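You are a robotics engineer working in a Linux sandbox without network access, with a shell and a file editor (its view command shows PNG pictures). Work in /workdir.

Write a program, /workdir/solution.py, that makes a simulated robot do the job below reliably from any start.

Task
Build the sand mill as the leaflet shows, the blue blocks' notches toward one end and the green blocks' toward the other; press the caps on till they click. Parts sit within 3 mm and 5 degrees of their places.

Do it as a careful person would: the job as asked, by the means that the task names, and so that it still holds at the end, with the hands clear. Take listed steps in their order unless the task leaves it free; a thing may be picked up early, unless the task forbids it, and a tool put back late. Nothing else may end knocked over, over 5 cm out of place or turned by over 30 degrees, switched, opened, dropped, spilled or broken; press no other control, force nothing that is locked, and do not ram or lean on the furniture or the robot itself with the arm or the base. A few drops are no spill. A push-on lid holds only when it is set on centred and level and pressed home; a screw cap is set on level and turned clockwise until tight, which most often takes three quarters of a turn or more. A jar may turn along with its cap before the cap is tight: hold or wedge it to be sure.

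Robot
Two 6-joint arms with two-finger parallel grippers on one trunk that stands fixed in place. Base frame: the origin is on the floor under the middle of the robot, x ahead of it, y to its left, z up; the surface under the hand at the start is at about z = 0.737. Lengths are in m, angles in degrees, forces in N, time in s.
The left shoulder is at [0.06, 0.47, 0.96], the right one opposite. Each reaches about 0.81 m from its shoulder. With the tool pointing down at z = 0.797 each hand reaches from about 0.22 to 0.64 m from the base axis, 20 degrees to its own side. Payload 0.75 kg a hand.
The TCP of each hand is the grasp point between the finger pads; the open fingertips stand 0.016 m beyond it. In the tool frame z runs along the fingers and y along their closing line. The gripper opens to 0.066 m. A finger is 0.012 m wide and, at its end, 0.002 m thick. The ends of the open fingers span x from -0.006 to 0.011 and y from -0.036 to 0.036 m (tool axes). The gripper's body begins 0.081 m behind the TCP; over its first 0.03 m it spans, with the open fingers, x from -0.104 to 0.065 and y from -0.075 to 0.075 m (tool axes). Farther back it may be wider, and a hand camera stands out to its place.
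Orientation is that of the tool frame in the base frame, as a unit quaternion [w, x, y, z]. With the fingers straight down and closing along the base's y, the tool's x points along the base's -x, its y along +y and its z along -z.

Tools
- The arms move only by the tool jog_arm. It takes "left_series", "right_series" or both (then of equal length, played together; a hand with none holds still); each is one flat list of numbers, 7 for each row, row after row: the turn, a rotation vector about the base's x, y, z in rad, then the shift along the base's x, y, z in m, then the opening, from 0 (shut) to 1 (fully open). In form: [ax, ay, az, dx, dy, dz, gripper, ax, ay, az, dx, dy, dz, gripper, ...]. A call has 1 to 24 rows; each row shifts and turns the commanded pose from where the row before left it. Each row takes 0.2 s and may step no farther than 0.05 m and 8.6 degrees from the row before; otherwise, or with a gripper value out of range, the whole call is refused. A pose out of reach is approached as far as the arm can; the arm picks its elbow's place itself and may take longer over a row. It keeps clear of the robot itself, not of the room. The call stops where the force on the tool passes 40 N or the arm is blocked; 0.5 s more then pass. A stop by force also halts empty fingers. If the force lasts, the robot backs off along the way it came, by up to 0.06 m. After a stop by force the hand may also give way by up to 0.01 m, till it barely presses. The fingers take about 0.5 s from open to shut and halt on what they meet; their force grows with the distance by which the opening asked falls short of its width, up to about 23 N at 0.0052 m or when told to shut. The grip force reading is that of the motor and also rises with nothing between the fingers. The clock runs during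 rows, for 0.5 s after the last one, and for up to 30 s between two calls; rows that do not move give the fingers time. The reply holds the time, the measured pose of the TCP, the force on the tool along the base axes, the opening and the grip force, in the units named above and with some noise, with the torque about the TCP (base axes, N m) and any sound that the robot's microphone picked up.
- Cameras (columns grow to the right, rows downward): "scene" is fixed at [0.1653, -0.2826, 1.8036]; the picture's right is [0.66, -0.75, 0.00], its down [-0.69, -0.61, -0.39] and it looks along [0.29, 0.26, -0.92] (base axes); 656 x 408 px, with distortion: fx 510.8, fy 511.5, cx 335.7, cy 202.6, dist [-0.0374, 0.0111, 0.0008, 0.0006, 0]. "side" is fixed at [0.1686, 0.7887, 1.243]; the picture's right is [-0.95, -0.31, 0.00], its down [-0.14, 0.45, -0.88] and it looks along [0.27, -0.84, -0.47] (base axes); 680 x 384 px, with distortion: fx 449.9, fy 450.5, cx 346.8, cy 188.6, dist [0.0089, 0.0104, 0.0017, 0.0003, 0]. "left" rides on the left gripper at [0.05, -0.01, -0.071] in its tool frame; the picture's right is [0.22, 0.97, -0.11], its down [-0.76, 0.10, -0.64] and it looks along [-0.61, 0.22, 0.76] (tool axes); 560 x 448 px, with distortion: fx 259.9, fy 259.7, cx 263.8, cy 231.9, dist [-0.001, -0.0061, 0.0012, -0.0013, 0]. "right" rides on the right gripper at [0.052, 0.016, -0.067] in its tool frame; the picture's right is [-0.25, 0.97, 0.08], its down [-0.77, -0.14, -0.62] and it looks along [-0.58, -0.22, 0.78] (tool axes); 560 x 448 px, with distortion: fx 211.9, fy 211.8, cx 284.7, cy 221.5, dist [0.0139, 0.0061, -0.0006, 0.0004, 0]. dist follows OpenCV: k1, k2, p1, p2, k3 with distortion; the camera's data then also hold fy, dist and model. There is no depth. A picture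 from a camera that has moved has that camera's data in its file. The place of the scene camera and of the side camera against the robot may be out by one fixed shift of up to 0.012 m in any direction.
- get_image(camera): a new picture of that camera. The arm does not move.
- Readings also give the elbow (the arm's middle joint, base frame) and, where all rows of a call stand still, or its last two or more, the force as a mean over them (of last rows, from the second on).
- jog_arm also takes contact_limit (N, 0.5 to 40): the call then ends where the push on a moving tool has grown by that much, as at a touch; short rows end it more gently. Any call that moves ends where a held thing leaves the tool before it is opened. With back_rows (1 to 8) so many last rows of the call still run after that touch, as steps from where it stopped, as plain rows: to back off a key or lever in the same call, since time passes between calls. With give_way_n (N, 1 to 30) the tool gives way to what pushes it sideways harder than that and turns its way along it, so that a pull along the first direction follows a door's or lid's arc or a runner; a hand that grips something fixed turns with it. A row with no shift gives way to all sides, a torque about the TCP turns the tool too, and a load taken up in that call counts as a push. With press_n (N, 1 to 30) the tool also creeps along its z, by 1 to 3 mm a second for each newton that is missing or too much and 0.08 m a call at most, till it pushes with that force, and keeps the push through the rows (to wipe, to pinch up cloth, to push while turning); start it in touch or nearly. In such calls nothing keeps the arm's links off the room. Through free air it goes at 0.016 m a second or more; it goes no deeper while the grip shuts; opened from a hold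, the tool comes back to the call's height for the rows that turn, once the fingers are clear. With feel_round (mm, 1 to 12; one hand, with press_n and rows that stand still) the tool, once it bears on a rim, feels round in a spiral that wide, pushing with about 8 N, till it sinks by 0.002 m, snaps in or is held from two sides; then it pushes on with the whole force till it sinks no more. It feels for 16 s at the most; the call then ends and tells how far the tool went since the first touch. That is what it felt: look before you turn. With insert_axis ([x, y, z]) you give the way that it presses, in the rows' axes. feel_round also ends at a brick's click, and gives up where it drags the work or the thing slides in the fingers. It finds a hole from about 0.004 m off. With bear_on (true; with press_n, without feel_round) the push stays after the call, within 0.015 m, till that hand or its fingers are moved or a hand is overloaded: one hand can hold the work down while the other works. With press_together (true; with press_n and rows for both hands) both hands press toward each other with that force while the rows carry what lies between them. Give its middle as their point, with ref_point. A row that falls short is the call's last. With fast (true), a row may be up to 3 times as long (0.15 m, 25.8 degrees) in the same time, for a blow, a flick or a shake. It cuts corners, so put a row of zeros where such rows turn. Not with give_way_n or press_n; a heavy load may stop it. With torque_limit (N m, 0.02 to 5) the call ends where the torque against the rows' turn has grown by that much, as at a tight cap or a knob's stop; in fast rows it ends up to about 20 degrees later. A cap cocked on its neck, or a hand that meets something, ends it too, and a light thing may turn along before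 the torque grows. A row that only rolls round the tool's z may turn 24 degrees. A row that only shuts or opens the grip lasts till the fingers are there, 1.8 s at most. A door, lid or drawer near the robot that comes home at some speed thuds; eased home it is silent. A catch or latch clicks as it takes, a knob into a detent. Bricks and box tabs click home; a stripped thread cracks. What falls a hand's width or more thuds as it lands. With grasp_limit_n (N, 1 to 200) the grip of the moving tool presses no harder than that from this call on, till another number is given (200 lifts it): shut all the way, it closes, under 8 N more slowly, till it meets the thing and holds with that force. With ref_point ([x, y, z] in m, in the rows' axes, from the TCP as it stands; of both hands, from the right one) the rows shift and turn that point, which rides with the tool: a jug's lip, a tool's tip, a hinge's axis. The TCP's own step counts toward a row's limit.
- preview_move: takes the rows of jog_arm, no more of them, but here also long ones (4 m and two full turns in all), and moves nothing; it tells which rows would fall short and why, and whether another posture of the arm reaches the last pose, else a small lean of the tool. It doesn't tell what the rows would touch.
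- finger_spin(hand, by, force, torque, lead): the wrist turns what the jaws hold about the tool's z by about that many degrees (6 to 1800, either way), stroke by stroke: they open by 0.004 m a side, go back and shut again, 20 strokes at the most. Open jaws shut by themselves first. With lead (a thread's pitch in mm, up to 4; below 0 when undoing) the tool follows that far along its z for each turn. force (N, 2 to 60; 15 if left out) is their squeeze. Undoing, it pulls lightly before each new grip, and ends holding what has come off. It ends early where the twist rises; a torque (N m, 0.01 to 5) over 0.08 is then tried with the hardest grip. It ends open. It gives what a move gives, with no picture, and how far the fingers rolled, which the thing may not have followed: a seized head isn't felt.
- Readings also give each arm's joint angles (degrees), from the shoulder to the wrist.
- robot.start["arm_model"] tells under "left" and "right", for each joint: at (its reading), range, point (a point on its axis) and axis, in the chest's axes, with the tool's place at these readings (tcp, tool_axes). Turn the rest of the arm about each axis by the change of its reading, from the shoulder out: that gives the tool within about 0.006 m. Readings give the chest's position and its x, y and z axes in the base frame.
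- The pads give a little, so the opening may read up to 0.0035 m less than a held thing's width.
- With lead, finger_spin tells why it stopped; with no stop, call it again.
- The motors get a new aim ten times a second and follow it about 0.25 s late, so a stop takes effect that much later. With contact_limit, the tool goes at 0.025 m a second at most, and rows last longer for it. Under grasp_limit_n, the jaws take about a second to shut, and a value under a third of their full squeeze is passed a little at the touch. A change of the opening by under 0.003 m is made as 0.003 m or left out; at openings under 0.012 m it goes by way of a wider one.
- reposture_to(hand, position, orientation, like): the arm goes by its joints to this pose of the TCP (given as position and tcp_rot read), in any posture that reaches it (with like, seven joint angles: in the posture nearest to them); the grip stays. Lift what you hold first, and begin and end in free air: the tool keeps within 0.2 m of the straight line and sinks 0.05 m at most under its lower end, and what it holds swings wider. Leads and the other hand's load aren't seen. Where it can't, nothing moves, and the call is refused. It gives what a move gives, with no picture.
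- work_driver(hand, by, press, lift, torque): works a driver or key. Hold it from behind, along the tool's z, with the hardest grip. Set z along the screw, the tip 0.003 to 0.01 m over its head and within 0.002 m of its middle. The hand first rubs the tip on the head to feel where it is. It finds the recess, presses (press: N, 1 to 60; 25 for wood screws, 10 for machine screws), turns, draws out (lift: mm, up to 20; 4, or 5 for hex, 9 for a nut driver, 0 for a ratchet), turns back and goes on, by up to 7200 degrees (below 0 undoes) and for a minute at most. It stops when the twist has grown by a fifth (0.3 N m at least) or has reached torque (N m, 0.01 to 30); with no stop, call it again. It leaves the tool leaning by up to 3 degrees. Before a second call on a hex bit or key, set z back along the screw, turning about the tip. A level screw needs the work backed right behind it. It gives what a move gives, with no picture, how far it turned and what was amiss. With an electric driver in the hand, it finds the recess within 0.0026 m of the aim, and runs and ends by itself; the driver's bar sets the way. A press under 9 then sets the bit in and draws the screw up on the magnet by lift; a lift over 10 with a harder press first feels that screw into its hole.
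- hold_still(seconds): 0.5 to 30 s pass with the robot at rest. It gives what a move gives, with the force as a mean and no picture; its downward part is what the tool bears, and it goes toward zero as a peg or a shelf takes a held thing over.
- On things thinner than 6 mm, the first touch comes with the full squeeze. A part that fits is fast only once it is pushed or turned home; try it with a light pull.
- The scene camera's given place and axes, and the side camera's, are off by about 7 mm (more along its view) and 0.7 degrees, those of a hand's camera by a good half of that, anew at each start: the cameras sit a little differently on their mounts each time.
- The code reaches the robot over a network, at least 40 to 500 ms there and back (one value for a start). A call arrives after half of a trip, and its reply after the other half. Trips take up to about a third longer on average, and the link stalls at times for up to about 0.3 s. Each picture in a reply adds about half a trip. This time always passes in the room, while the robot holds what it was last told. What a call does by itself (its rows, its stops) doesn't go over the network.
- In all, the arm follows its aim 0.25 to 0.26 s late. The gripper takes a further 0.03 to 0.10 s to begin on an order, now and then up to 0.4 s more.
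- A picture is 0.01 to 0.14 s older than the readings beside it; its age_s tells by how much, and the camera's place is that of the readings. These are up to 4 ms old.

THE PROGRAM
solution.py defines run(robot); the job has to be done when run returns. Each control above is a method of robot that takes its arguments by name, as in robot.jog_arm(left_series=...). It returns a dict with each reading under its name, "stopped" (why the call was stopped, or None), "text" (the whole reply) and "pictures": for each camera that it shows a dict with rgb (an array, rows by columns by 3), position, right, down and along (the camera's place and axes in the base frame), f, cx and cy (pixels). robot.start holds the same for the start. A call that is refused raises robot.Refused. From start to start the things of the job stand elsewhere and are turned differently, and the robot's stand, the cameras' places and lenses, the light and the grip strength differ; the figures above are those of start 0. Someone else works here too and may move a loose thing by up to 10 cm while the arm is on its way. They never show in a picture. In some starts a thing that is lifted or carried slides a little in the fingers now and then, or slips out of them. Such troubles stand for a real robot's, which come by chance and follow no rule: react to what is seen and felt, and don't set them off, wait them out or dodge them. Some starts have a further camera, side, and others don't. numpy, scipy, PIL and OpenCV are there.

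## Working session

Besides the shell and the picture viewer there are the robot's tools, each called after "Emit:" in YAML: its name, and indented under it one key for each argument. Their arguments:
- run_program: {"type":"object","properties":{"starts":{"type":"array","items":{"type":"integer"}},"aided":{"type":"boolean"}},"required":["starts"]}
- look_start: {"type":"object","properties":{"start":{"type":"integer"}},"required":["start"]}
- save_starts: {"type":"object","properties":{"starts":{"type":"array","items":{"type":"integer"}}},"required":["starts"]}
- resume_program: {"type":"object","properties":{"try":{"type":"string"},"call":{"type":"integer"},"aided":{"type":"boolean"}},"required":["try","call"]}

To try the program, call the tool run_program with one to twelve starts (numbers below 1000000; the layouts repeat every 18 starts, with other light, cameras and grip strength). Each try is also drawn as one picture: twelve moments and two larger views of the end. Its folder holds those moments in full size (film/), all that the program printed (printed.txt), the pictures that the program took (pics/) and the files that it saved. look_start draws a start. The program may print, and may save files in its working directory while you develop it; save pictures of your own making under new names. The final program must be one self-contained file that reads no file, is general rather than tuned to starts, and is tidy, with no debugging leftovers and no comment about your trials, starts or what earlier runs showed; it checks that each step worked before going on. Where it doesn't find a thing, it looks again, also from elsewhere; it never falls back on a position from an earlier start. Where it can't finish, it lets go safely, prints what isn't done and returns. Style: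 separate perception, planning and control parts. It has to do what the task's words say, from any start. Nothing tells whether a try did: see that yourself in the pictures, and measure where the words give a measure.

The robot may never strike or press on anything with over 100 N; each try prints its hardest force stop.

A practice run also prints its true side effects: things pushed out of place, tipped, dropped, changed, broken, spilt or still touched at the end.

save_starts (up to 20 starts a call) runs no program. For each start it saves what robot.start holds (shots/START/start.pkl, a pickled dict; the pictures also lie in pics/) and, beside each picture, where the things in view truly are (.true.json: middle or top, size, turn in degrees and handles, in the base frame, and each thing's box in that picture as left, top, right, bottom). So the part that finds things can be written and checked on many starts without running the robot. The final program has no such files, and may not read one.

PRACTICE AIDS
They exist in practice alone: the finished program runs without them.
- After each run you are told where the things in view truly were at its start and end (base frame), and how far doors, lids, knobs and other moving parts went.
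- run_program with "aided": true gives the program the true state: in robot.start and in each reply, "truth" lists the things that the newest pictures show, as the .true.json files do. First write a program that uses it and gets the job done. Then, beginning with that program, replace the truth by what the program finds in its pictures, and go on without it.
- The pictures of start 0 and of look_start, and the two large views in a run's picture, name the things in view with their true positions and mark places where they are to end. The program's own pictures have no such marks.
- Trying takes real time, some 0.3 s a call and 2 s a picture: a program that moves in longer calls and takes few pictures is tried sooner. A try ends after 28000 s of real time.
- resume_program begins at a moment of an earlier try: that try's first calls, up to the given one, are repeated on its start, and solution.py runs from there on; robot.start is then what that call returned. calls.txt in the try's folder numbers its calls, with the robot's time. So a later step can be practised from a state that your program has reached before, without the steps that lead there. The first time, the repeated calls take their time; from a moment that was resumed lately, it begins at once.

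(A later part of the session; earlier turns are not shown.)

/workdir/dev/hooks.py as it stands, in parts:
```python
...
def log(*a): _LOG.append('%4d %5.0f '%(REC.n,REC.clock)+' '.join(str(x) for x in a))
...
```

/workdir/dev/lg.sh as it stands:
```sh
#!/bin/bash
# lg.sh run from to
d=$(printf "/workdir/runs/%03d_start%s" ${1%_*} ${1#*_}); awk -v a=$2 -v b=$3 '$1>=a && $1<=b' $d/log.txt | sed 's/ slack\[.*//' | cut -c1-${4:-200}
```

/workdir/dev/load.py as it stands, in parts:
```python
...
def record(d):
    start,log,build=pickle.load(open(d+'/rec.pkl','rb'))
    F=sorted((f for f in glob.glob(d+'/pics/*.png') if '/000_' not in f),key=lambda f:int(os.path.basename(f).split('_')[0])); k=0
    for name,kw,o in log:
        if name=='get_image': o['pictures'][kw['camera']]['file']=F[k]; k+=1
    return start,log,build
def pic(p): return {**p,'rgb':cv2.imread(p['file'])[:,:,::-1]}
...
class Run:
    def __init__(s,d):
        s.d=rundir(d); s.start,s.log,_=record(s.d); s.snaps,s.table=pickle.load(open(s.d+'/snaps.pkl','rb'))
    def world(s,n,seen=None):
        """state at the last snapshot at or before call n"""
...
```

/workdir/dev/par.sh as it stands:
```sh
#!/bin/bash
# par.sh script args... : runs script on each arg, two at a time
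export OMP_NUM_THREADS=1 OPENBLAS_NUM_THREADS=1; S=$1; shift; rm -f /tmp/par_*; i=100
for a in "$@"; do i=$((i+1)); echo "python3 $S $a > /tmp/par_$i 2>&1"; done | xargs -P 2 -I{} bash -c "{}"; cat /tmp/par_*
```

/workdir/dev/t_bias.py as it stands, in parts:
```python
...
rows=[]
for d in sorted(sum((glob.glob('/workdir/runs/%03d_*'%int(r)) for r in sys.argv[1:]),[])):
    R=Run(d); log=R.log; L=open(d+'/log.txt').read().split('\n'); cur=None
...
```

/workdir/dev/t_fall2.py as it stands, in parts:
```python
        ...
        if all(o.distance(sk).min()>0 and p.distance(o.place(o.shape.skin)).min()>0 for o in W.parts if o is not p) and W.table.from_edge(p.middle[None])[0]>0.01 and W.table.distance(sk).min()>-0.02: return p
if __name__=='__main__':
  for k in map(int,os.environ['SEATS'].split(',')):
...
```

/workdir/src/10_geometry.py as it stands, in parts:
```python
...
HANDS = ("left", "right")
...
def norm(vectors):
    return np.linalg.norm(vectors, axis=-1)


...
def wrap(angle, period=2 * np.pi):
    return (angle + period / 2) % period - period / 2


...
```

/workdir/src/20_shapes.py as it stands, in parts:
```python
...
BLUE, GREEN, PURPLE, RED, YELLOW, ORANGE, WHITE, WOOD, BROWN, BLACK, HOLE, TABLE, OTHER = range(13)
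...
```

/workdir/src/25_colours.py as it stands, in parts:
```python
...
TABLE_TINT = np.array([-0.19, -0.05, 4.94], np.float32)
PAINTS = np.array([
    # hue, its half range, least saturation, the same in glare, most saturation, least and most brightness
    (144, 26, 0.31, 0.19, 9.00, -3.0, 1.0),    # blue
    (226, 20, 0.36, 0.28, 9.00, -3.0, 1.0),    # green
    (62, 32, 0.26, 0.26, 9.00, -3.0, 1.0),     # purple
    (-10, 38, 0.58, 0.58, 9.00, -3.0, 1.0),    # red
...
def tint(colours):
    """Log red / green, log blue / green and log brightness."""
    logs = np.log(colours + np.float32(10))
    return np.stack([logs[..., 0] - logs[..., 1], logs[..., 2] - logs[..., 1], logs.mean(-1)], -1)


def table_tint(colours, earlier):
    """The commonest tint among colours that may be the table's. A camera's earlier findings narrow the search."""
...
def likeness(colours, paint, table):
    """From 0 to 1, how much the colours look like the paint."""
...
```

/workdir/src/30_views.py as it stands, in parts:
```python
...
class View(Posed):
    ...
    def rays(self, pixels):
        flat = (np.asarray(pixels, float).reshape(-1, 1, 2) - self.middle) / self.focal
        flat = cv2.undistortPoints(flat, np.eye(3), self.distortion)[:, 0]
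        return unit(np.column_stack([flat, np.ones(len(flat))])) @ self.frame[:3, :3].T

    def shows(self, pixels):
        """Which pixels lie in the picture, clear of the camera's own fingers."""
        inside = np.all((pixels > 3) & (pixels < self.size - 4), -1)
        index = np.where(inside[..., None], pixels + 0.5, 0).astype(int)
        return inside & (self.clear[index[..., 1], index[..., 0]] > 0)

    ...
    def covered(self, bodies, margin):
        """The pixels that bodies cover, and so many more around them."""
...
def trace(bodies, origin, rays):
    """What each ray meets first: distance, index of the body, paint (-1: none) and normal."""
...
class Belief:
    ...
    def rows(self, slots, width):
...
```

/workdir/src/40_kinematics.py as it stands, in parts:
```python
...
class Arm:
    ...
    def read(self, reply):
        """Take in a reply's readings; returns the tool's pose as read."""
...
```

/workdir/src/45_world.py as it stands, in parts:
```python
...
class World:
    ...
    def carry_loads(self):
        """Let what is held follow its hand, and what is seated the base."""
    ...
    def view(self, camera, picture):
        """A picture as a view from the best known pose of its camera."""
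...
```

View /workdir/runs/031_start154/film.png

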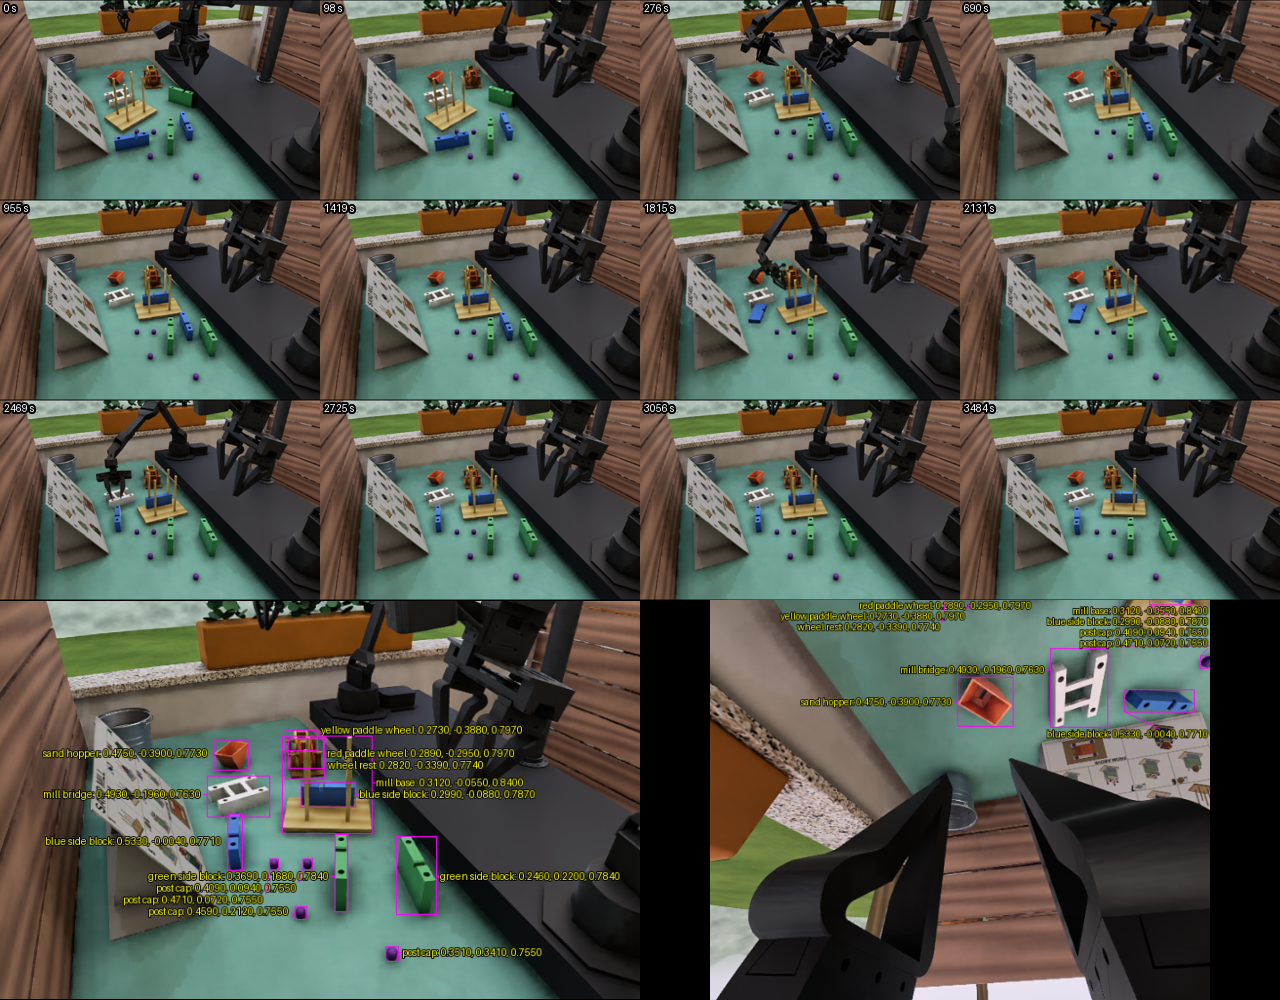

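```bash
cd /workdir && dev/lg.sh 31_154 112 176 190 | grep -v "glide\|settle"; dev/lg.sh 31_154 441 447 190; cat dev/ov.py; cat src/25_colours.py
```

```text
 112 186 see ss bas 76/77 d[-0. 0.3 -1.9] e[1.1 0.6 -1.1]0.1
 112 186 TRANSFER blue block left table cost 11.2 from [505.9 135.9] to [530. 180.] spot [0. 0. 36.] tilt 0 lean 0
 112 186 seize
 119 207 see l blu 86 d[0. 0.3 -0.5] e[2.3 -1.7 -0.1]-0.4
 121 209 see l blu 78 d[-0.1 -0.1 0.5] e[2.2 -1.1 -0.1]-0.5
 123 211 grip 0.0 -> 19.0
 124 213 put_down
 125 213 see l blu 76 d[0.1 -0.5 0.2 -0.2 0.1 0.9] e[1.5 -1. -0.4]-0.7
 125 213 carry_over
 129 224 see l blu 95 d[-0.1 0.2 0. 0.1 -0. -0.2] e[2.3 -1.3 0.1]-0.3
 131 227 release
 132 229 grip 33.5 -> 33.0
 134 230 see l blu 97 d[0. -0. -0.] e[2. -2. -0.1]0.0
 136 230 see ss bas 75/63 d[-0.1 0.2 -0.2] e[1.3 0.3 -1.1]0.0
 136 230 TRANSFER blue block left seat cost 5.1 from [530. 180.] to [340.3 -88.6] spot [-32. 0. 44.] tilt 48 lean 0
 136 230 seize
 139 235 see l blu 96 d[-0. 0.5 0.5] e[2.5 -1.5 -0.1]0.0
 141 237 see l blu 88 d[0.2 -0.5 -0. ] e[1.9 -1.5 -0.1]0.2
 142 239 grip 0.0 -> 18.7
 143 241 insert
 144 241 see l blu 91 d[-0.2 -1.2 -0.4 -1. 0.4 -0.3] e[1.3 -0.2 0.9]0.5
 144 241 carry_over
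 147 247 see l blu 85 d[0.1 0.3 0.2 0.2 -0.1 0.4] e[1.9 0.5 0.9]0.3
 151 252 see lr blu 75/88 d[0.3 1.3 -0.3 1. -0.7 -1.4] e[1.3 0.2 1. ]0.3 bas 75/92 d[-0. -0.7 -0.7] e[0.6 -0.4 -1.1]0.0
 152 254 align
 155 255 see lr blu 66/88 d[0.1 -0.2 0.2 -0.2 -0.2 0.1] e[1.3 0.1 1.2]-0.4 bas 72/91 d[-0. 0.2 0.1] e[0.8 -0.3 -1.1]-0.0
 158 257 see lr blu 56/86 d[0.1 0. 0.1 0. -0.1 0.1] e[0.6 0.1 1. ]0.0 bas 72/93 d[-0. -0.3 0.1] e[0.5 -0.3 -1.1]-0.0
 167 269 release
 168 270 grip 33.5 -> 33.7
 171 273 see lr blu 24/39 d[-0.2 -0.1 -0. ] e[0.8 -0.6 1.1]-0.4 bas 91/71 d[-0.1 0.2 -0. ] e[0.7 -0.3 -1.1]-0.1
 171 273 !!SETBACK the blue block isn't where it was
 171 273 back_out
 171 273 release
 172 274 grip 33.5 -> 33.7
 175 276 see ss bas 61/65 d[0.2 0.4 0.7] e[1.1 0.4 -1.1]0.1
 175 276 FIND blue block
 441 910 found False TRUE [([0.284, 0.121, 0.771], 80.0, 0), ([0.339, -0.089, 0.787], -5.0, 0)]
 441 910 TRANSFER blue block left table cost 12.4 from [285.9 120.3] to [530. 180.] spot [0. 0. 36.] tilt 0 lean 0
 441 910 seize
 444 916 see l blu 89 d[-0. -0.1 0. ] e[1.9 -0.7 -0.1]0.3
 445 918 glide z791 miss [0.5 0.2 -0.1 0.6 0.1 -3.2] F [-1.2 -2. 3.2]
 446 918 see l blu 46 d[-0.1 -0.1 0.2] e[1.8 -0.5 -0.1]0.3
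 446 918 !!SETBACK the blue block isn't where it was
 446 918 back_out
 446 918 release
 447 919 grip 33.5 -> 33.7
exec(open('/workdir/dev/load.py').read())
# ov.py run zoom crop n...
R=Run(sys.argv[1]); k=int(sys.argv[2]); c=int(sys.argv[3]); ims=[]
for n in map(int,sys.argv[4:]):
    W,V,q=R.world(n,True); P=[W.parts[i] for i in q['which']]; r=W.track(V,P,*q['a'],**q['k']); print(q['n'],{p.kind.name:np.round(m,2) for p,m in r.items()})
    for v in V:
        O=[Outline(v,p,W.parts,4) for p in P]; [o.search(2) for o in O]
        if c:
            ctr=v.project(P[0].middle[None])[0]; x,y=np.clip(ctr-c/2,0,v.size-c).astype(int); ims.append(draw(v,O,k)[y*k:(y+c)*k,x*k:(x+c)*k])
        else: ims.append(draw(v,O,k))
mont(ims,min(len(ims),max(1,1400//ims[0].shape[1])),'/workdir/out/a.png')


# =====================================================================================
# Perception: colours, told relative to the table top so that a camera's cast drops out
# =====================================================================================

TABLE_TINT = np.array([-0.19, -0.05, 4.94], np.float32)
PAINTS = np.array([
    # hue, its half range, least saturation, the same in glare, most saturation, least and most brightness
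    (144, 26, 0.31, 0.19, 9.00, -3.0, 1.0),    # blue
    (226, 20, 0.36, 0.28, 9.00, -3.0, 1.0),    # green
    (62, 32, 0.26, 0.26, 9.00, -3.0, 1.0),     # purple
    (-10, 38, 0.58, 0.58, 9.00, -3.0, 1.0),    # red
    (-78, 17, 0.42, 0.42, 9.00, -3.0, 1.0),    # yellow
    (-35, 35, 0.48, 0.48, 9.00, -3.0, 1.0),    # orange
    (-20, 100, -1.0, -1.0, 0.23, -0.7, 2.0),   # white
    (-60, 26, 0.17, 0.17, 0.75, -1.2, 1.0),    # wood
    (-47, 24, 0.30, 0.30, 1.05, -2.2, 0.3),    # brown
    (0, 360, -1.0, -1.0, 0.30, -9.0, -0.55),   # black
    (0, 360, -1.0, -1.0, 9.00, -9.0, -0.2),    # hole
    (195, 26, 0.10, 0.10, 0.30, -1.0, 0.5),    # table
    (0, 360, -1.0, -1.0, 9.00, -9.0, 9.0),     # other
], np.float32)


def tint(colours):
    """Log red / green, log blue / green and log brightness."""
    logs = np.log(colours + np.float32(10))
    return np.stack([logs[..., 0] - logs[..., 1], logs[..., 2] - logs[..., 1], logs.mean(-1)], -1)


def table_tint(colours, earlier):
    """The commonest tint among colours that may be the table's. A camera's earlier findings narrow the search."""
    usual = np.median(earlier, 0) if len(earlier) > 2 else TABLE_TINT
    tints = tint(colours)
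    tints = tints[(norm((tints - usual)[:, :2]) < (0.07 if len(earlier) > 2 else 0.23)) & (tints[:, 2] > 4.1)
                  & (tints[:, 0] + tints[:, 1] < -0.02)]
    if len(tints) < 30:
        return usual
    alike = norm(tints[::5, None, :2] - tints[:, :2]) < 0.04
    return np.median(tints[alike[alike.sum(1).argmax()]], 0)


def likeness(colours, paint, table):
    """From 0 to 1, how much the colours look like the paint."""
    red, blue, light = np.moveaxis(tint(colours) - np.append(0.85 * (table - TABLE_TINT)[:2], table[2]), -1, 0)
    hue, spread, palest, glaring, deepest, darkest, lightest = np.moveaxis(PAINTS[paint], -1, 0)
    palest = palest + (glaring - palest) * np.clip((light + 0.4) / 0.4, 0, 1)
    depth = np.hypot(red, blue)
    margin = np.minimum.reduce([
        np.maximum((spread - abs(wrap(np.degrees(np.arctan2(blue, red)) - hue, 360))) / 12, (0.09 - depth) / 0.05),
        (depth - palest) / 0.1, (deepest - depth) / 0.1, (light - darkest) / 0.3, (lightest - light) / 0.3])
    return np.clip(margin + 0.5, 0, 1)


def look_alike(paint, other):
    return paint == other or {paint, other} in ({ORANGE, RED}, {ORANGE, BROWN}, {ORANGE, WOOD}, {WOOD, BROWN}, {WOOD, YELLOW})
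```

```bash
cd /workdir && sed -n '1,200p' src/30_views.py; grep -n -A8 "^def borne_out" src/*.py
```

```text
# =====================================================================================
# Perception: pictures, and fitting the shapes to their edges
# =====================================================================================

class View(Posed):
    """A picture with its lens and the pose of its camera (x right, y down, z ahead)."""

    def __init__(self, picture, earlier_tints=()):
        axes = np.stack([picture[name] for name in ("right", "down", "along")], 1)
        super().__init__(pose(Rotation.from_matrix(axes).as_matrix(), picture["position"]))
        self.image = picture["rgb"].astype(np.float32)
        self.size = np.array(self.image.shape[1::-1])
        self.focal = np.array([picture["f"], picture.get("fy", picture["f"])])
        self.middle = np.array([picture["cx"], picture["cy"]])
        self.distortion = np.array(picture.get("dist", np.zeros(5)), float)
        self.clear = np.ones(self.image.shape[:2], np.uint8)
        self.table_tint = table_tint(self._over_table(), earlier_tints)
        self.paint_maps = {}
        self.robot = []                   # the robot's bodies when the picture was taken
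        self.arm = self.angles = None     # the arm that bore the camera, and its readings then

    def _over_table(self):
        """A sample of the colours seen toward the middle of the table."""
        pixels = np.mgrid[4:self.size[0]:8, 4:self.size[1]:8].reshape(2, -1).T
        eye, rays = self.frame[:3, 3], self.rays(pixels)
        x, y, _ = (eye + rays * (eye[2] - TABLE_LEVEL) / np.maximum(-rays[:, 2:], 1e-3)).T
        columns, rows = pixels[(x > 0.22) & (x < 0.68) & (abs(y) < 0.55)].T
        return self.image[rows, columns]

    def project(self, points):
        """Pixels of points in the base frame; far outside the picture for those behind it."""
        local = (points - self.frame[:3, 3]) @ self.frame[:3, :3]
        flat = local[..., :2] / np.maximum(local[..., 2:], 1e-4)
        x, y = flat[..., 0], flat[..., 1]
        k1, k2, p1, p2, k3 = self.distortion
        r2 = x * x + y * y
        bend = flat * (r2 * (k1 + r2 * (k2 + r2 * k3)))[..., None] + np.stack(
            [2 * p1 * x * y + p2 * (r2 + 2 * x * x), p1 * (r2 + 2 * y * y) + 2 * p2 * x * y], -1)
        return (flat + bend * (r2 < 3.5)[..., None]) * self.focal + self.middle

    def rays(self, pixels):
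        flat = (np.asarray(pixels, float).reshape(-1, 1, 2) - self.middle) / self.focal
        flat = cv2.undistortPoints(flat, np.eye(3), self.distortion)[:, 0]
        return unit(np.column_stack([flat, np.ones(len(flat))])) @ self.frame[:3, :3].T

    def shows(self, pixels):
        """Which pixels lie in the picture, clear of the camera's own fingers."""
        inside = np.all((pixels > 3) & (pixels < self.size - 4), -1)
        index = np.where(inside[..., None], pixels + 0.5, 0).astype(int)
        return inside & (self.clear[index[..., 1], index[..., 0]] > 0)

    def colours(self, pixels):
        return cv2.remap(self.image, pixels.astype(np.float32), None, cv2.INTER_CUBIC,
                         borderMode=cv2.BORDER_REPLICATE).clip(0, 255)

    def paint_map(self, paint):
        """From 0 to 1, where the picture shows the paint."""
        if paint not in self.paint_maps:
            smooth = cv2.GaussianBlur(self.image, (0, 0), 0.7)
            self.paint_maps[paint] = (likeness(smooth, paint, self.table_tint) * self.clear).astype(np.float16)
        return self.paint_maps[paint]

    def bare_table(self):
        return cv2.erode((self.paint_map(TABLE) > 0.4).astype(np.uint8), np.ones((3, 3), np.uint8))

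    def sample(self, picture, points):
        """A map's values where points appear; 0 for those that don't."""
        pixels = self.project(points)
        shown = self.shows(pixels)
        index = np.where(shown[..., None], pixels + 0.5, 0).astype(int)
        return picture[index[..., 1], index[..., 0]].astype(np.float32) * shown

    def covered(self, bodies, margin):
        """The pixels that bodies cover, and so many more around them."""
        mask = np.zeros(self.image.shape[:2], np.uint8)
        for body in bodies:
            for solid in body.shape.solids:
                pixels = self.project(body.place(solid.corners)).clip(-20000, 20000)
                if abs(pixels).max() < 20000:
                    cv2.fillConvexPoly(mask, cv2.convexHull(pixels.round().astype(np.int32)), 1)
        return cv2.dilate(mask, np.ones((2 * margin + 1,) * 2, np.uint8))


def trace(bodies, origin, rays):
    """What each ray meets first: distance, index of the body, paint (-1: none) and normal."""
    depth = np.full(len(rays), np.inf)
    owner, paint = np.full((2, len(rays)), -1)
    normal = np.zeros((len(rays), 3))
    for index, body in enumerate(bodies):
        axes = body.frame[:3, :3]
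        start, local = (origin - body.frame[:3, 3]) @ axes / body.scale, rays @ axes
        offsets = np.array([solid.centre for solid in body.shape.solids]) - start
        radii = np.array([solid.radius for solid in body.shape.solids])
        along = (local @ offsets.T).max(0, initial=0.0)
        for solid in itertools.compress(body.shape.solids, norm(offsets) ** 2 - along ** 2 < radii ** 2):
            met, distance, face = solid.hit(start, local)
            first = distance * body.scale < depth[met]
            met = met[first]
            depth[met], normal[met] = distance[first] * body.scale, face[first] @ axes.T
            owner[met], paint[met] = index, solid.paint
    return depth, owner, paint, normal


class Outline:
    """Points along those edges of a body that a view should show, and where it shows them."""

    def __init__(self, view, body, bodies, spacing):
        self.view, self.body = view, body
        bodies = [body] + [other for other in bodies + view.robot if other is not body]
        self.points, self.tangents = self._sample(spacing)
        eye = view.frame[:3, 3]
        sight = self.places() - eye
        across = unit(np.cross(sight, self.tangents @ body.frame[:3, :3].T)) * 0.6 / view.focal[0]
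        rays = unit(np.vstack([unit(sight) - across, unit(sight) + across]))
        depth, owner, paint, normal = (np.stack(np.split(found, 2)) for found in trace(bodies, eye, rays))
        beyond = (depth - norm(sight)) / norm(sight) * view.focal[0]
        own = (owner == 0) & (abs(beyond) < 4)
        crease = np.sum(normal[0] * normal[1], 1) < 0.6
        step = (beyond.max(0) > 12) | (paint[0] != paint[1])
        keep = own.any(0) & (beyond.min(0) > -4) & (crease | step)
        keep &= ~np.isin(paint, (BLACK, OTHER)).all(0)
        self.points, self.tangents = self.points[keep], self.tangents[keep]
        self.paints, self.leniency = paint[:, keep], np.where(owner == 0, 0.05, 0.4)[:, keep]
        self.found, self.normals = np.zeros((2, len(self.points), 2))
        self.quality = np.zeros(len(self.points))

    def _sample(self, spacing):
        view, body = self.view, self.body
        solids = [solid for solid in body.shape.solids if solid.paint != OTHER]
        edges = np.vstack([solid.edges for solid in solids])
        normals = np.vstack([solid.edge_normals for solid in solids])
        eye = (view.frame[:3, 3] - body.frame[:3, 3]) @ body.frame[:3, :3] / body.scale
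        facing = np.einsum("ekj,ej->ek", normals, eye - edges[:, 0]) > 0
        sharp = np.sum(normals[:, 0] * normals[:, 1], 1) < 0.75
        edges = edges[(facing[:, 0] != facing[:, 1]) | (sharp & facing.any(1))]
        ranges = norm(edges - eye)
        spans = norm(np.diff(unit(edges - eye), axis=1)[:, 0]) * view.focal[0] / spacing
        ends = np.cumsum(spans)
        marks = np.arange(0.5, spans.sum(), max(1.0, spans.sum() * spacing / 2700))
        index = np.searchsorted(ends, marks)
        part = 1 - (ends[index] - marks) / spans[index]
        part = part * ranges[index, 0] / (part * ranges[index, 0] + (1 - part) * ranges[index, 1])
        runs = edges[index, 1] - edges[index, 0]
        points = edges[index, 0] + part[:, None] * runs
        shown = view.shows(view.project(body.place(points)))
        return points[shown], unit(runs[shown])

    def places(self):
        return self.body.place(self.points)

    def search(self, reach):
        """Look up to so many pixels across each edge for a step between the right colours."""
        if not len(self.points):
            return
        view, places = self.view, self.places()
        pixels = view.project(places)
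        along = unit(view.project(places + 1e-5 * self.tangents @ self.body.frame[:3, :3].T) - pixels)
        self.normals = np.column_stack([-along[:, 1], along[:, 0]])
        offsets = np.arange(-int(2 * reach) - 4, int(2 * reach) + 5) / 2
        line = pixels[:, None] + offsets[:, None] * self.normals[:, None]
        colour = np.mean([view.colours(line + side * along[:, None]) for side in (-1, 0, 1)], 0)
        change = colour[:, 2:] - colour[:, :-2]
        slope = np.sqrt((change @ (0.3, 0.59, 0.11)) ** 2 + 0.15 * np.sum(change ** 2, -1))
        before, here, after = slope[:, 2:-4], slope[:, 3:-3], slope[:, 4:-2]
        score = (here >= before) & (here > after) * view.shows(line[:, 4:-4])
        score = score * here ** 2 / (here ** 2 + 16) * (here / (here.max(1, keepdims=True) + 1e-6)) ** 0.5
        sides = colour[:, 1:-7], colour[:, 7:-1]
        for side, beside in enumerate(sides):
            paint, opposite = self.paints[side], self.paints[1 - side]
            known = (paint >= 0) & (paint != OTHER)
            alike = likeness(beside, np.where(known, paint, opposite)[:, None], view.table_tint)
            alike = np.where(known[:, None], alike, 1 - alike)
            alike *= (paint != HOLE)[:, None] | (beside.sum(-1) < 0.75 * sides[1 - side].sum(-1))
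            score = score * (alike + (1 - alike) * self.leniency[side][:, None])
        best = (score * np.exp(-0.5 * (offsets[4:-4] / reach) ** 2)).argmax(1)
        pick = np.arange(len(best)), best
        peak = (before - after)[pick] / np.minimum((before - 2 * here + after)[pick], -1e-6) / 4
        self.found = pixels + (offsets[4:-4][best] + peak.clip(-0.25, 0.25))[:, None] * self.normals
        self.quality = score[pick] * np.where(self.paints[0] == self.paints[1], 0.5, 1.0)

    def misses(self):
        return np.sum((self.found - self.view.project(self.places())) * self.normals, 1)

    def gradients(self):
        """How each point's pixel moves across its edge for a shift of the point."""
        local = (self.places() - self.view.frame[:3, 3]) @ self.view.frame[:3, :3]
        depth = np.maximum(local[:, 2:], 5 * MM)
        lateral = self.normals * self.view.focal / depth
        ahead = -np.sum(lateral * local[:, :2] / depth, 1)
        return np.column_stack([lateral, ahead]) @ self.view.frame[:3, :3].T

    def confirmed(self):
        """For each point on a border between two colours, whether the picture bears it out."""
        borders = self.paints[0] != self.paints[1]
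        leeway = 0.75 + 0.4 * MM * norm(self.gradients())
        return ((abs(self.misses()) < leeway) & (self.quality > 0.15))[borders]

    def match(self):
src/45_world.py:421:def borne_out(part, matches):
src/45_world.py-422-    """Whether some view shows a part well enough where it is thought to be. Wheels and caps show few clear edges."""
src/45_world.py-423-    return max(matches) > (0.3 if part.kind in WHEELS + (CAP,) else 0.47)
src/45_world.py-424-
src/45_world.py-425-
src/45_world.py-426-def ring_around(points, margin, count=32):
src/45_world.py-427-    """Evenly spaced points on the ground around these points."""
src/45_world.py-428-    bearings = spins(2, 48)[np.arange(49) % 48, :3, 0]
src/45_world.py-429-    hull = points[(bearings @ points.T).argmax(1)] * (1, 1, 0) + margin * bearings
```

```bash
cd /workdir && export OMP_NUM_THREADS=1 OPENBLAS_NUM_THREADS=1 && python3 dev/ov.py 31_154 1 0 171 446 158 && cat > /tmp/a.py <<'E'
exec(open('/workdir/dev/load.py').read())
R=Run('31_154')
for n in (139,158,171,446):
    W,V,q=R.world(n,True); p=W.parts[q['which'][0]]; W.carry_loads()
    for v in V:
        px=np.mgrid[4:v.size[0]:4,4:v.size[1]:4].reshape(2,-1).T; px=px[v.shows(px)]
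        d,o,pa,nm=trace([p]+[x for x in W.parts if x is not p]+v.robot,v.frame[:3,3],v.rays(px)); m=(o==0)&(pa==BLUE)
        c=v.image[px[m,1],px[m,0]]; t=tint(c)-np.append(0.85*(v.table_tint-TABLE_TINT)[:2],v.table_tint[2])
        up=nm[m,2]>0.9
        for nme,k in (('top',up),('side',~up)):
            if k.sum()>5: print(n,v.arm.name,nme,k.sum(),'table',v.table_tint,'rgb',np.median(c[k],0),'hue',np.percentile(np.degrees(np.arctan2(t[k,1],t[k,0]))%360,[15,50,85]).round(),'sat',np.percentile(np.hypot(t[k,0],t[k,1]),[15,50,85]),'light',np.percentile(t[k,2],[15,50,85]),'like %.2f'%likeness(c[k],BLUE,v.table_tint).mean())
E
python3 /tmp/a.py
```

```text
171 {'blue block': array([0.24, 0.39]), 'base': array([0.92, 0.72])}
446 {'blue block': array([0.52])}
158 {'blue block': array([0.56, 0.88]), 'base': array([0.72, 0.93])}
139 left top 69 table [-0.34 -0.14  4.85] rgb [ 67. 106. 161.] hue [116. 120. 122.] sat [0.5  0.56 0.59] light [-0.18 -0.11 -0.07] like 0.61
139 left side 235 table [-0.34 -0.14  4.85] rgb [21. 50. 92.] hue [121. 129. 133.] sat [0.45 0.82 0.89] light [-1.13 -0.79 -0.29] like 0.87
158 left top 18 table [-0.32 -0.16  4.88] rgb [116.5 129.5 145.5] hue [66. 87. 99.] sat [0.14 0.25 0.28] light [-0.11  0.07  0.2 ] like 0.00
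158 left side 637 table [-0.32 -0.16  4.88] rgb [21. 47. 92.] hue [105. 126. 131.] sat [0.39 0.82 0.92] light [-0.92 -0.86 -0.28] like 0.77
158 right top 54 table [-0.25 -0.15  4.92] rgb [107.  127.5 163.5] hue [103. 110. 117.] sat [0.28 0.35 0.49] light [-0.33  0.02  0.14] like 0.12
158 right side 816 table [-0.25 -0.15  4.92] rgb [ 27.   56.  105.5] hue [125. 129. 132.] sat [0.77 0.82 0.85] light [-0.89 -0.73 -0.67] like 0.96
171 left top 93 table [-0.32 -0.15  4.92] rgb [ 70. 103. 155.] hue [110. 118. 121.] sat [0.39 0.54 0.59] light [-0.33 -0.18 -0.1 ] like 0.41
171 left side 189 table [-0.32 -0.15  4.92] rgb [27. 48. 81.] hue [ 79. 118. 125.] sat [0.22 0.57 0.7 ] light [-0.99 -0.86 -0.23] like 0.44
171 right top 135 table [-0.25 -0.15  4.89] rgb [ 63.  97. 148.] hue [115. 125. 128.] sat [0.48 0.6  0.63] light [-0.42 -0.21 -0.12] like 0.78
171 right side 299 table [-0.25 -0.15  4.89] rgb [26. 46. 83.] hue [118. 125. 129.] sat [0.62 0.71 0.76] light [-0.95 -0.84 -0.76] like 0.79
446 left top 895 table [-0.33 -0.16  4.6 ] rgb [ 63.  90. 135.] hue [109. 113. 117.] sat [0.46 0.51 0.57] light [-0.2   0.02  0.15] like 0.18
446 left side 307 table [-0.33 -0.16  4.6 ] rgb [33. 51. 63.] hue [113. 127. 137.] sat [0.31 0.38 0.61] light [-0.8  -0.55 -0.32] like 0.60
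```

View /workdir/out/a.png

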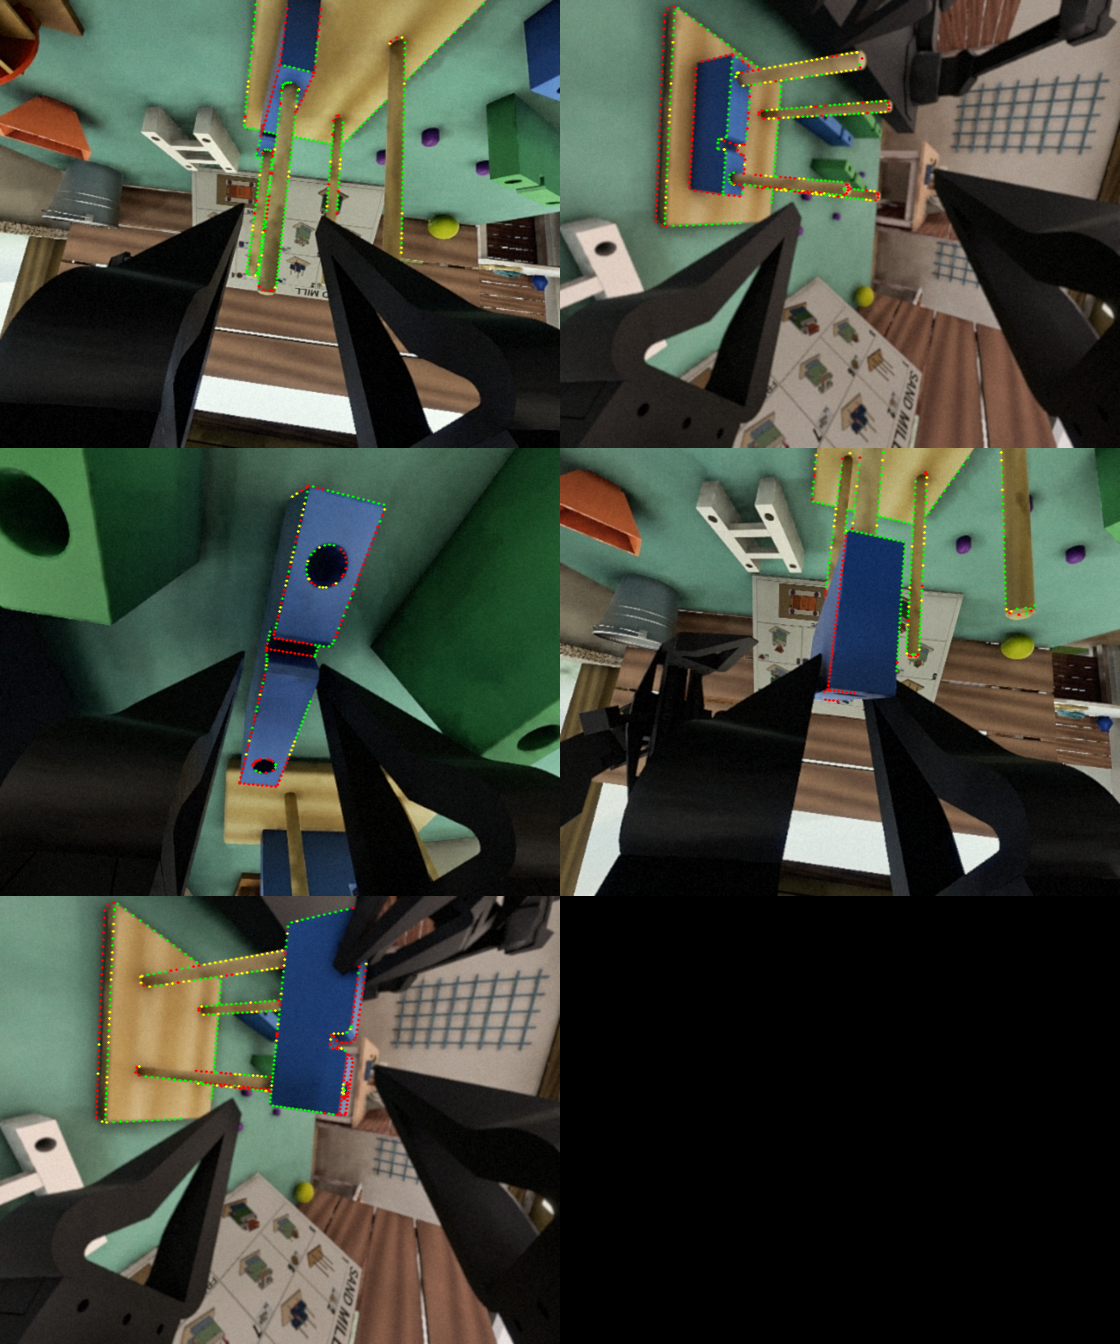

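```bash
cd /workdir && export OMP_NUM_THREADS=1 OPENBLAS_NUM_THREADS=1 && cat > dev/t_hue.py <<'E'
exec(open('/workdir/dev/load.py').read())
def survey_views(R):
    n0=R.snaps[0]['n']; W,_,q=R.world(n0); W.tints={k:[] for k in W.tints}; V=[]
    for i,(name,kw,o) in enumerate(R.log[:n0-2]):
        if name=='get_image':
            c=kw['camera']
            if c not in HANDS or W.arms[HANDS.index(c)].opening>0.06: V.append(W.view(c,pic(o['pictures'][c]))); V[-1].name=c
        elif isinstance(o,dict):
            for a in W.arms: a.read(o)
    return W,V
if __name__=='__main__':
  D={}
  for d in sorted(sum((glob.glob('/workdir/runs/%03d_*'%int(r)) for r in sys.argv[1].split(',')),[])):
    if not os.path.exists(d+'/snaps.pkl'): continue
    W,V=survey_views(Run(d)); rows=[]
    for v in V:
        px=np.mgrid[4:v.size[0]:3,4:v.size[1]:3].reshape(2,-1).T; px=px[v.shows(px)&(v.covered(W.parts,0)[px[:,1],px[:,0]]>0)]
        if len(px)<5: continue
        _,o,pa,nm=trace(W.parts+v.robot,v.frame[:3,3],v.rays(px))
        t=tint(v.image[px[:,1],px[:,0]])-np.append(0.85*(v.table_tint-TABLE_TINT)[:2],v.table_tint[2])
        rows.append(np.column_stack([t,pa,nm[:,2],np.full(len(t),['left','right','scene','side'].index(v.name))]))
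    A=np.vstack(rows); D[d]=A.astype(np.float16); out=[]
    for p in (BLUE,GREEN,PURPLE,RED,YELLOW,ORANGE,WHITE,WOOD,BROWN):
        m=np.median(A[(A[:,3]==p)&(A[:,5]<2),:2],0); out.append('%4d %.2f'%(wrap(np.degrees(np.arctan2(m[1],m[0]))-PAINTS[p,0],360),norm(m)))
    print(d[-3:],'|'.join(out),flush=True)
  pickle.dump(D,open('/workdir/out/hue%s.pkl'%sys.argv[1],'wb'))
E
echo "    blue green purple red yellow orange white wood brown (hue offset from centre, saturation)"; dev/par.sh dev/t_hue.py 21,22,23 25,30,31
```

```text
    blue green purple red yellow orange white wood brown (hue offset from centre, saturation)
109   14 0.64|   2 0.89|  -8 0.68| -25 1.12|  -2 1.04|  -2 0.94| -56 0.13|  -8 0.48|  -9 0.54
111    0 0.55|  -6 0.83|  -5 0.68|  15 1.13|   4 0.84|  -9 1.07| -54 0.10|  -5 0.40|  -9 0.53
112   12 0.59|  -3 0.96|   6 0.47| -26 1.10|  -4 1.03| -20 1.11| -89 0.11| -15 0.31| -13 0.54
116    9 0.69|   0 1.05|  -3 0.68| -17 1.05|  -3 1.01|  -7 0.93| -58 0.08| -12 0.43|   8 0.53
118   -3 0.76|  -7 0.93|  -4 0.76|  12 0.93| -10 1.03| -20 1.40|  36 0.07|   0 0.30|  -6 0.56
119    2 0.74|  -4 1.14|  -6 0.75| -27 1.09|  -2 0.88|  11 0.92| -32 0.10|   0 0.43|  -2 0.53
120   -4 0.57|  -2 0.79| -12 0.65|  -4 1.11|   6 0.84|   2 1.18| -29 0.11|   6 0.39|  -7 0.58
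121   -1 0.61|  -2 0.84|  -8 0.77|   4 1.24|   2 1.06| -19 1.56| -38 0.08|  -8 0.41|   7 0.61
122   -2 0.77|  -7 0.88|   0 0.60|  11 0.86|   5 0.67|  -2 1.05| -55 0.02|  -4 0.39|   1 0.51
123   14 0.66|   8 0.87|  -4 0.73|   7 0.94|   8 0.73|  15 0.84| -55 0.13|  -4 0.41|   1 0.50
124   10 0.65|   3 1.21| -15 0.63|   7 1.11|   4 0.89|  -9 1.27| -47 0.13|  -1 0.43|  11 0.60
125   13 0.71|   1 0.96|  -6 0.71|  -7 0.93|   0 0.81|   8 0.86| -93 0.04| -20 0.35| -17 0.55
126    5 0.59|  -2 1.03| -13 0.68|   0 0.92|   3 0.77|  -1 1.08| -62 0.08| -10 0.39|  -5 0.59
127    2 0.69|  -5 1.05|  -9 0.67| -12 0.89|   2 0.79|   8 0.98| -54 0.13|  -7 0.46|  -6 0.49
129    5 0.65|   2 0.88|  -6 0.67|   2 1.09|   5 0.84| -20 1.16|   7 0.04|   0 0.45|  17 0.47
130   -2 0.52|  -6 0.85|  -9 0.69|   1 1.02|   5 0.80|  -7 0.84| -73 0.06| -14 0.36|  -7 0.56
131   10 0.58|  -1 0.83|  -5 0.62|  14 1.06|   4 0.75| -15 0.87| -85 0.05|   0 0.32|   8 0.39
132    0 0.75|  -4 1.05|  -9 0.76| -19 1.07|  -1 0.87| -15 1.03| -42 0.09|  -7 0.48| -14 0.70
133    7 0.58|   0 0.81|  -7 0.71| -14 0.96|  -1 0.82|   0 0.95| -60 0.11|  -6 0.44|  -8 0.50
134    0 0.53|  -8 0.83|  -7 0.66|   2 0.99|   0 0.84| -16 1.25| -64 0.09| -11 0.36|   5 0.51
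135    2 0.67|  -5 0.89|  -2 0.57| -27 0.97|  -3 0.93| -17 1.01| -66 0.10| -14 0.36|   0 0.54
136    4 0.68|  -7 1.04|  -9 0.67|   0 0.95|   2 0.87| -16 1.04| -76 0.10| -18 0.37| -16 0.52
137    7 0.73|  -1 1.16|  -1 0.58|   2 0.86|   2 0.66|   8 0.85| -61 0.06|  -9 0.37|  10 0.40
138    2 0.59|  -4 0.81|  -6 0.70| -27 1.27|  -4 1.12|  10 1.03| -73 0.09| -10 0.37|   7 0.49
139   14 0.63|   6 0.87|  -8 0.59|  10 1.13|   5 0.80|  17 0.81| -45 0.07|  -4 0.39|   4 0.56
140    3 0.67|  -1 0.83|  -8 0.61|   4 0.92|   8 0.74|  -3 1.02| -33 0.06|   0 0.35|   9 0.40
141   -1 0.69|   2 0.84|  -3 0.76|   8 1.09|  12 0.80|  11 0.97|  -1 0.13|  12 0.39|   8 0.53
142   -3 0.55|  -8 0.87|  -3 0.61| -16 1.02|  -3 0.99| -14 1.26| -71 0.06|  -8 0.43| -13 0.61
143    5 0.66|   0 0.87|  -2 0.56|  -2 0.88|   2 0.71|   0 0.98|  21 0.05|  11 0.29|  -9 0.57
144   19 0.69|   6 1.15|  -6 0.67|   2 0.87|   6 0.72| -16 1.05| -64 0.10|  -2 0.36| -17 0.70
145   -5 0.67|  -9 0.77|  -6 0.79|  -3 1.12|   1 1.18| -11 1.04|  33 0.06|   6 0.31|  17 0.49
146   11 0.63|   0 0.85| -13 0.71|  -5 0.95|   1 0.75| -24 1.40| -47 0.09|  -8 0.40|   0 0.57
147    0 0.65|  -4 0.96|  -8 0.70|  11 1.18|   6 0.86|  -8 1.16| -18 0.10|  -2 0.47|  16 0.52
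148   -7 0.43|  -5 0.73|   0 0.58|   9 1.00|  14 0.80|   8 0.87| -26 0.13|   0 0.38|   8 0.56
149    0 0.61|  -4 0.98|  -7 0.68| -30 1.17|  -1 0.94| -18 1.39| -29 0.07|  -8 0.37| -12 0.67
150   13 0.67|   2 0.91|  -6 0.59|  -2 0.94|   4 0.68|  -8 1.14| -20 0.10|   0 0.41|  -2 0.58
151    3 0.52|   0 0.77|  -3 0.54| -17 0.98|   0 0.76| -10 0.96| -28 0.05|  11 0.30|  13 0.52
152    8 0.71|   1 0.99|  -2 0.80|  -8 0.89|   0 0.65| -12 1.26|  11 0.03|   0 0.37|   2 0.60
153   12 0.71|   0 0.94|  -4 0.58| -12 0.94|   0 0.95|  10 0.78| -70 0.10|  -8 0.44|   6 0.47
154  -16 0.56|  -9 0.66|  -4 0.78|  -9 1.20|   5 1.08|  17 0.87|  28 0.11|   3 0.39|   8 0.52
155    4 0.76|  -2 1.18|  -5 0.67|   1 1.08|   3 0.81|  14 0.86| -33 0.08|   3 0.31|   3 0.55
156   16 0.69|   4 0.97|  -3 0.63| -14 1.06|   3 0.84| -15 1.26| -40 0.11|  -3 0.51|   5 0.51
157   15 0.67|   7 0.95|   4 0.51|  -8 1.10|   1 0.92|  -6 1.01| -31 0.10|  -2 0.45|  12 0.54
```

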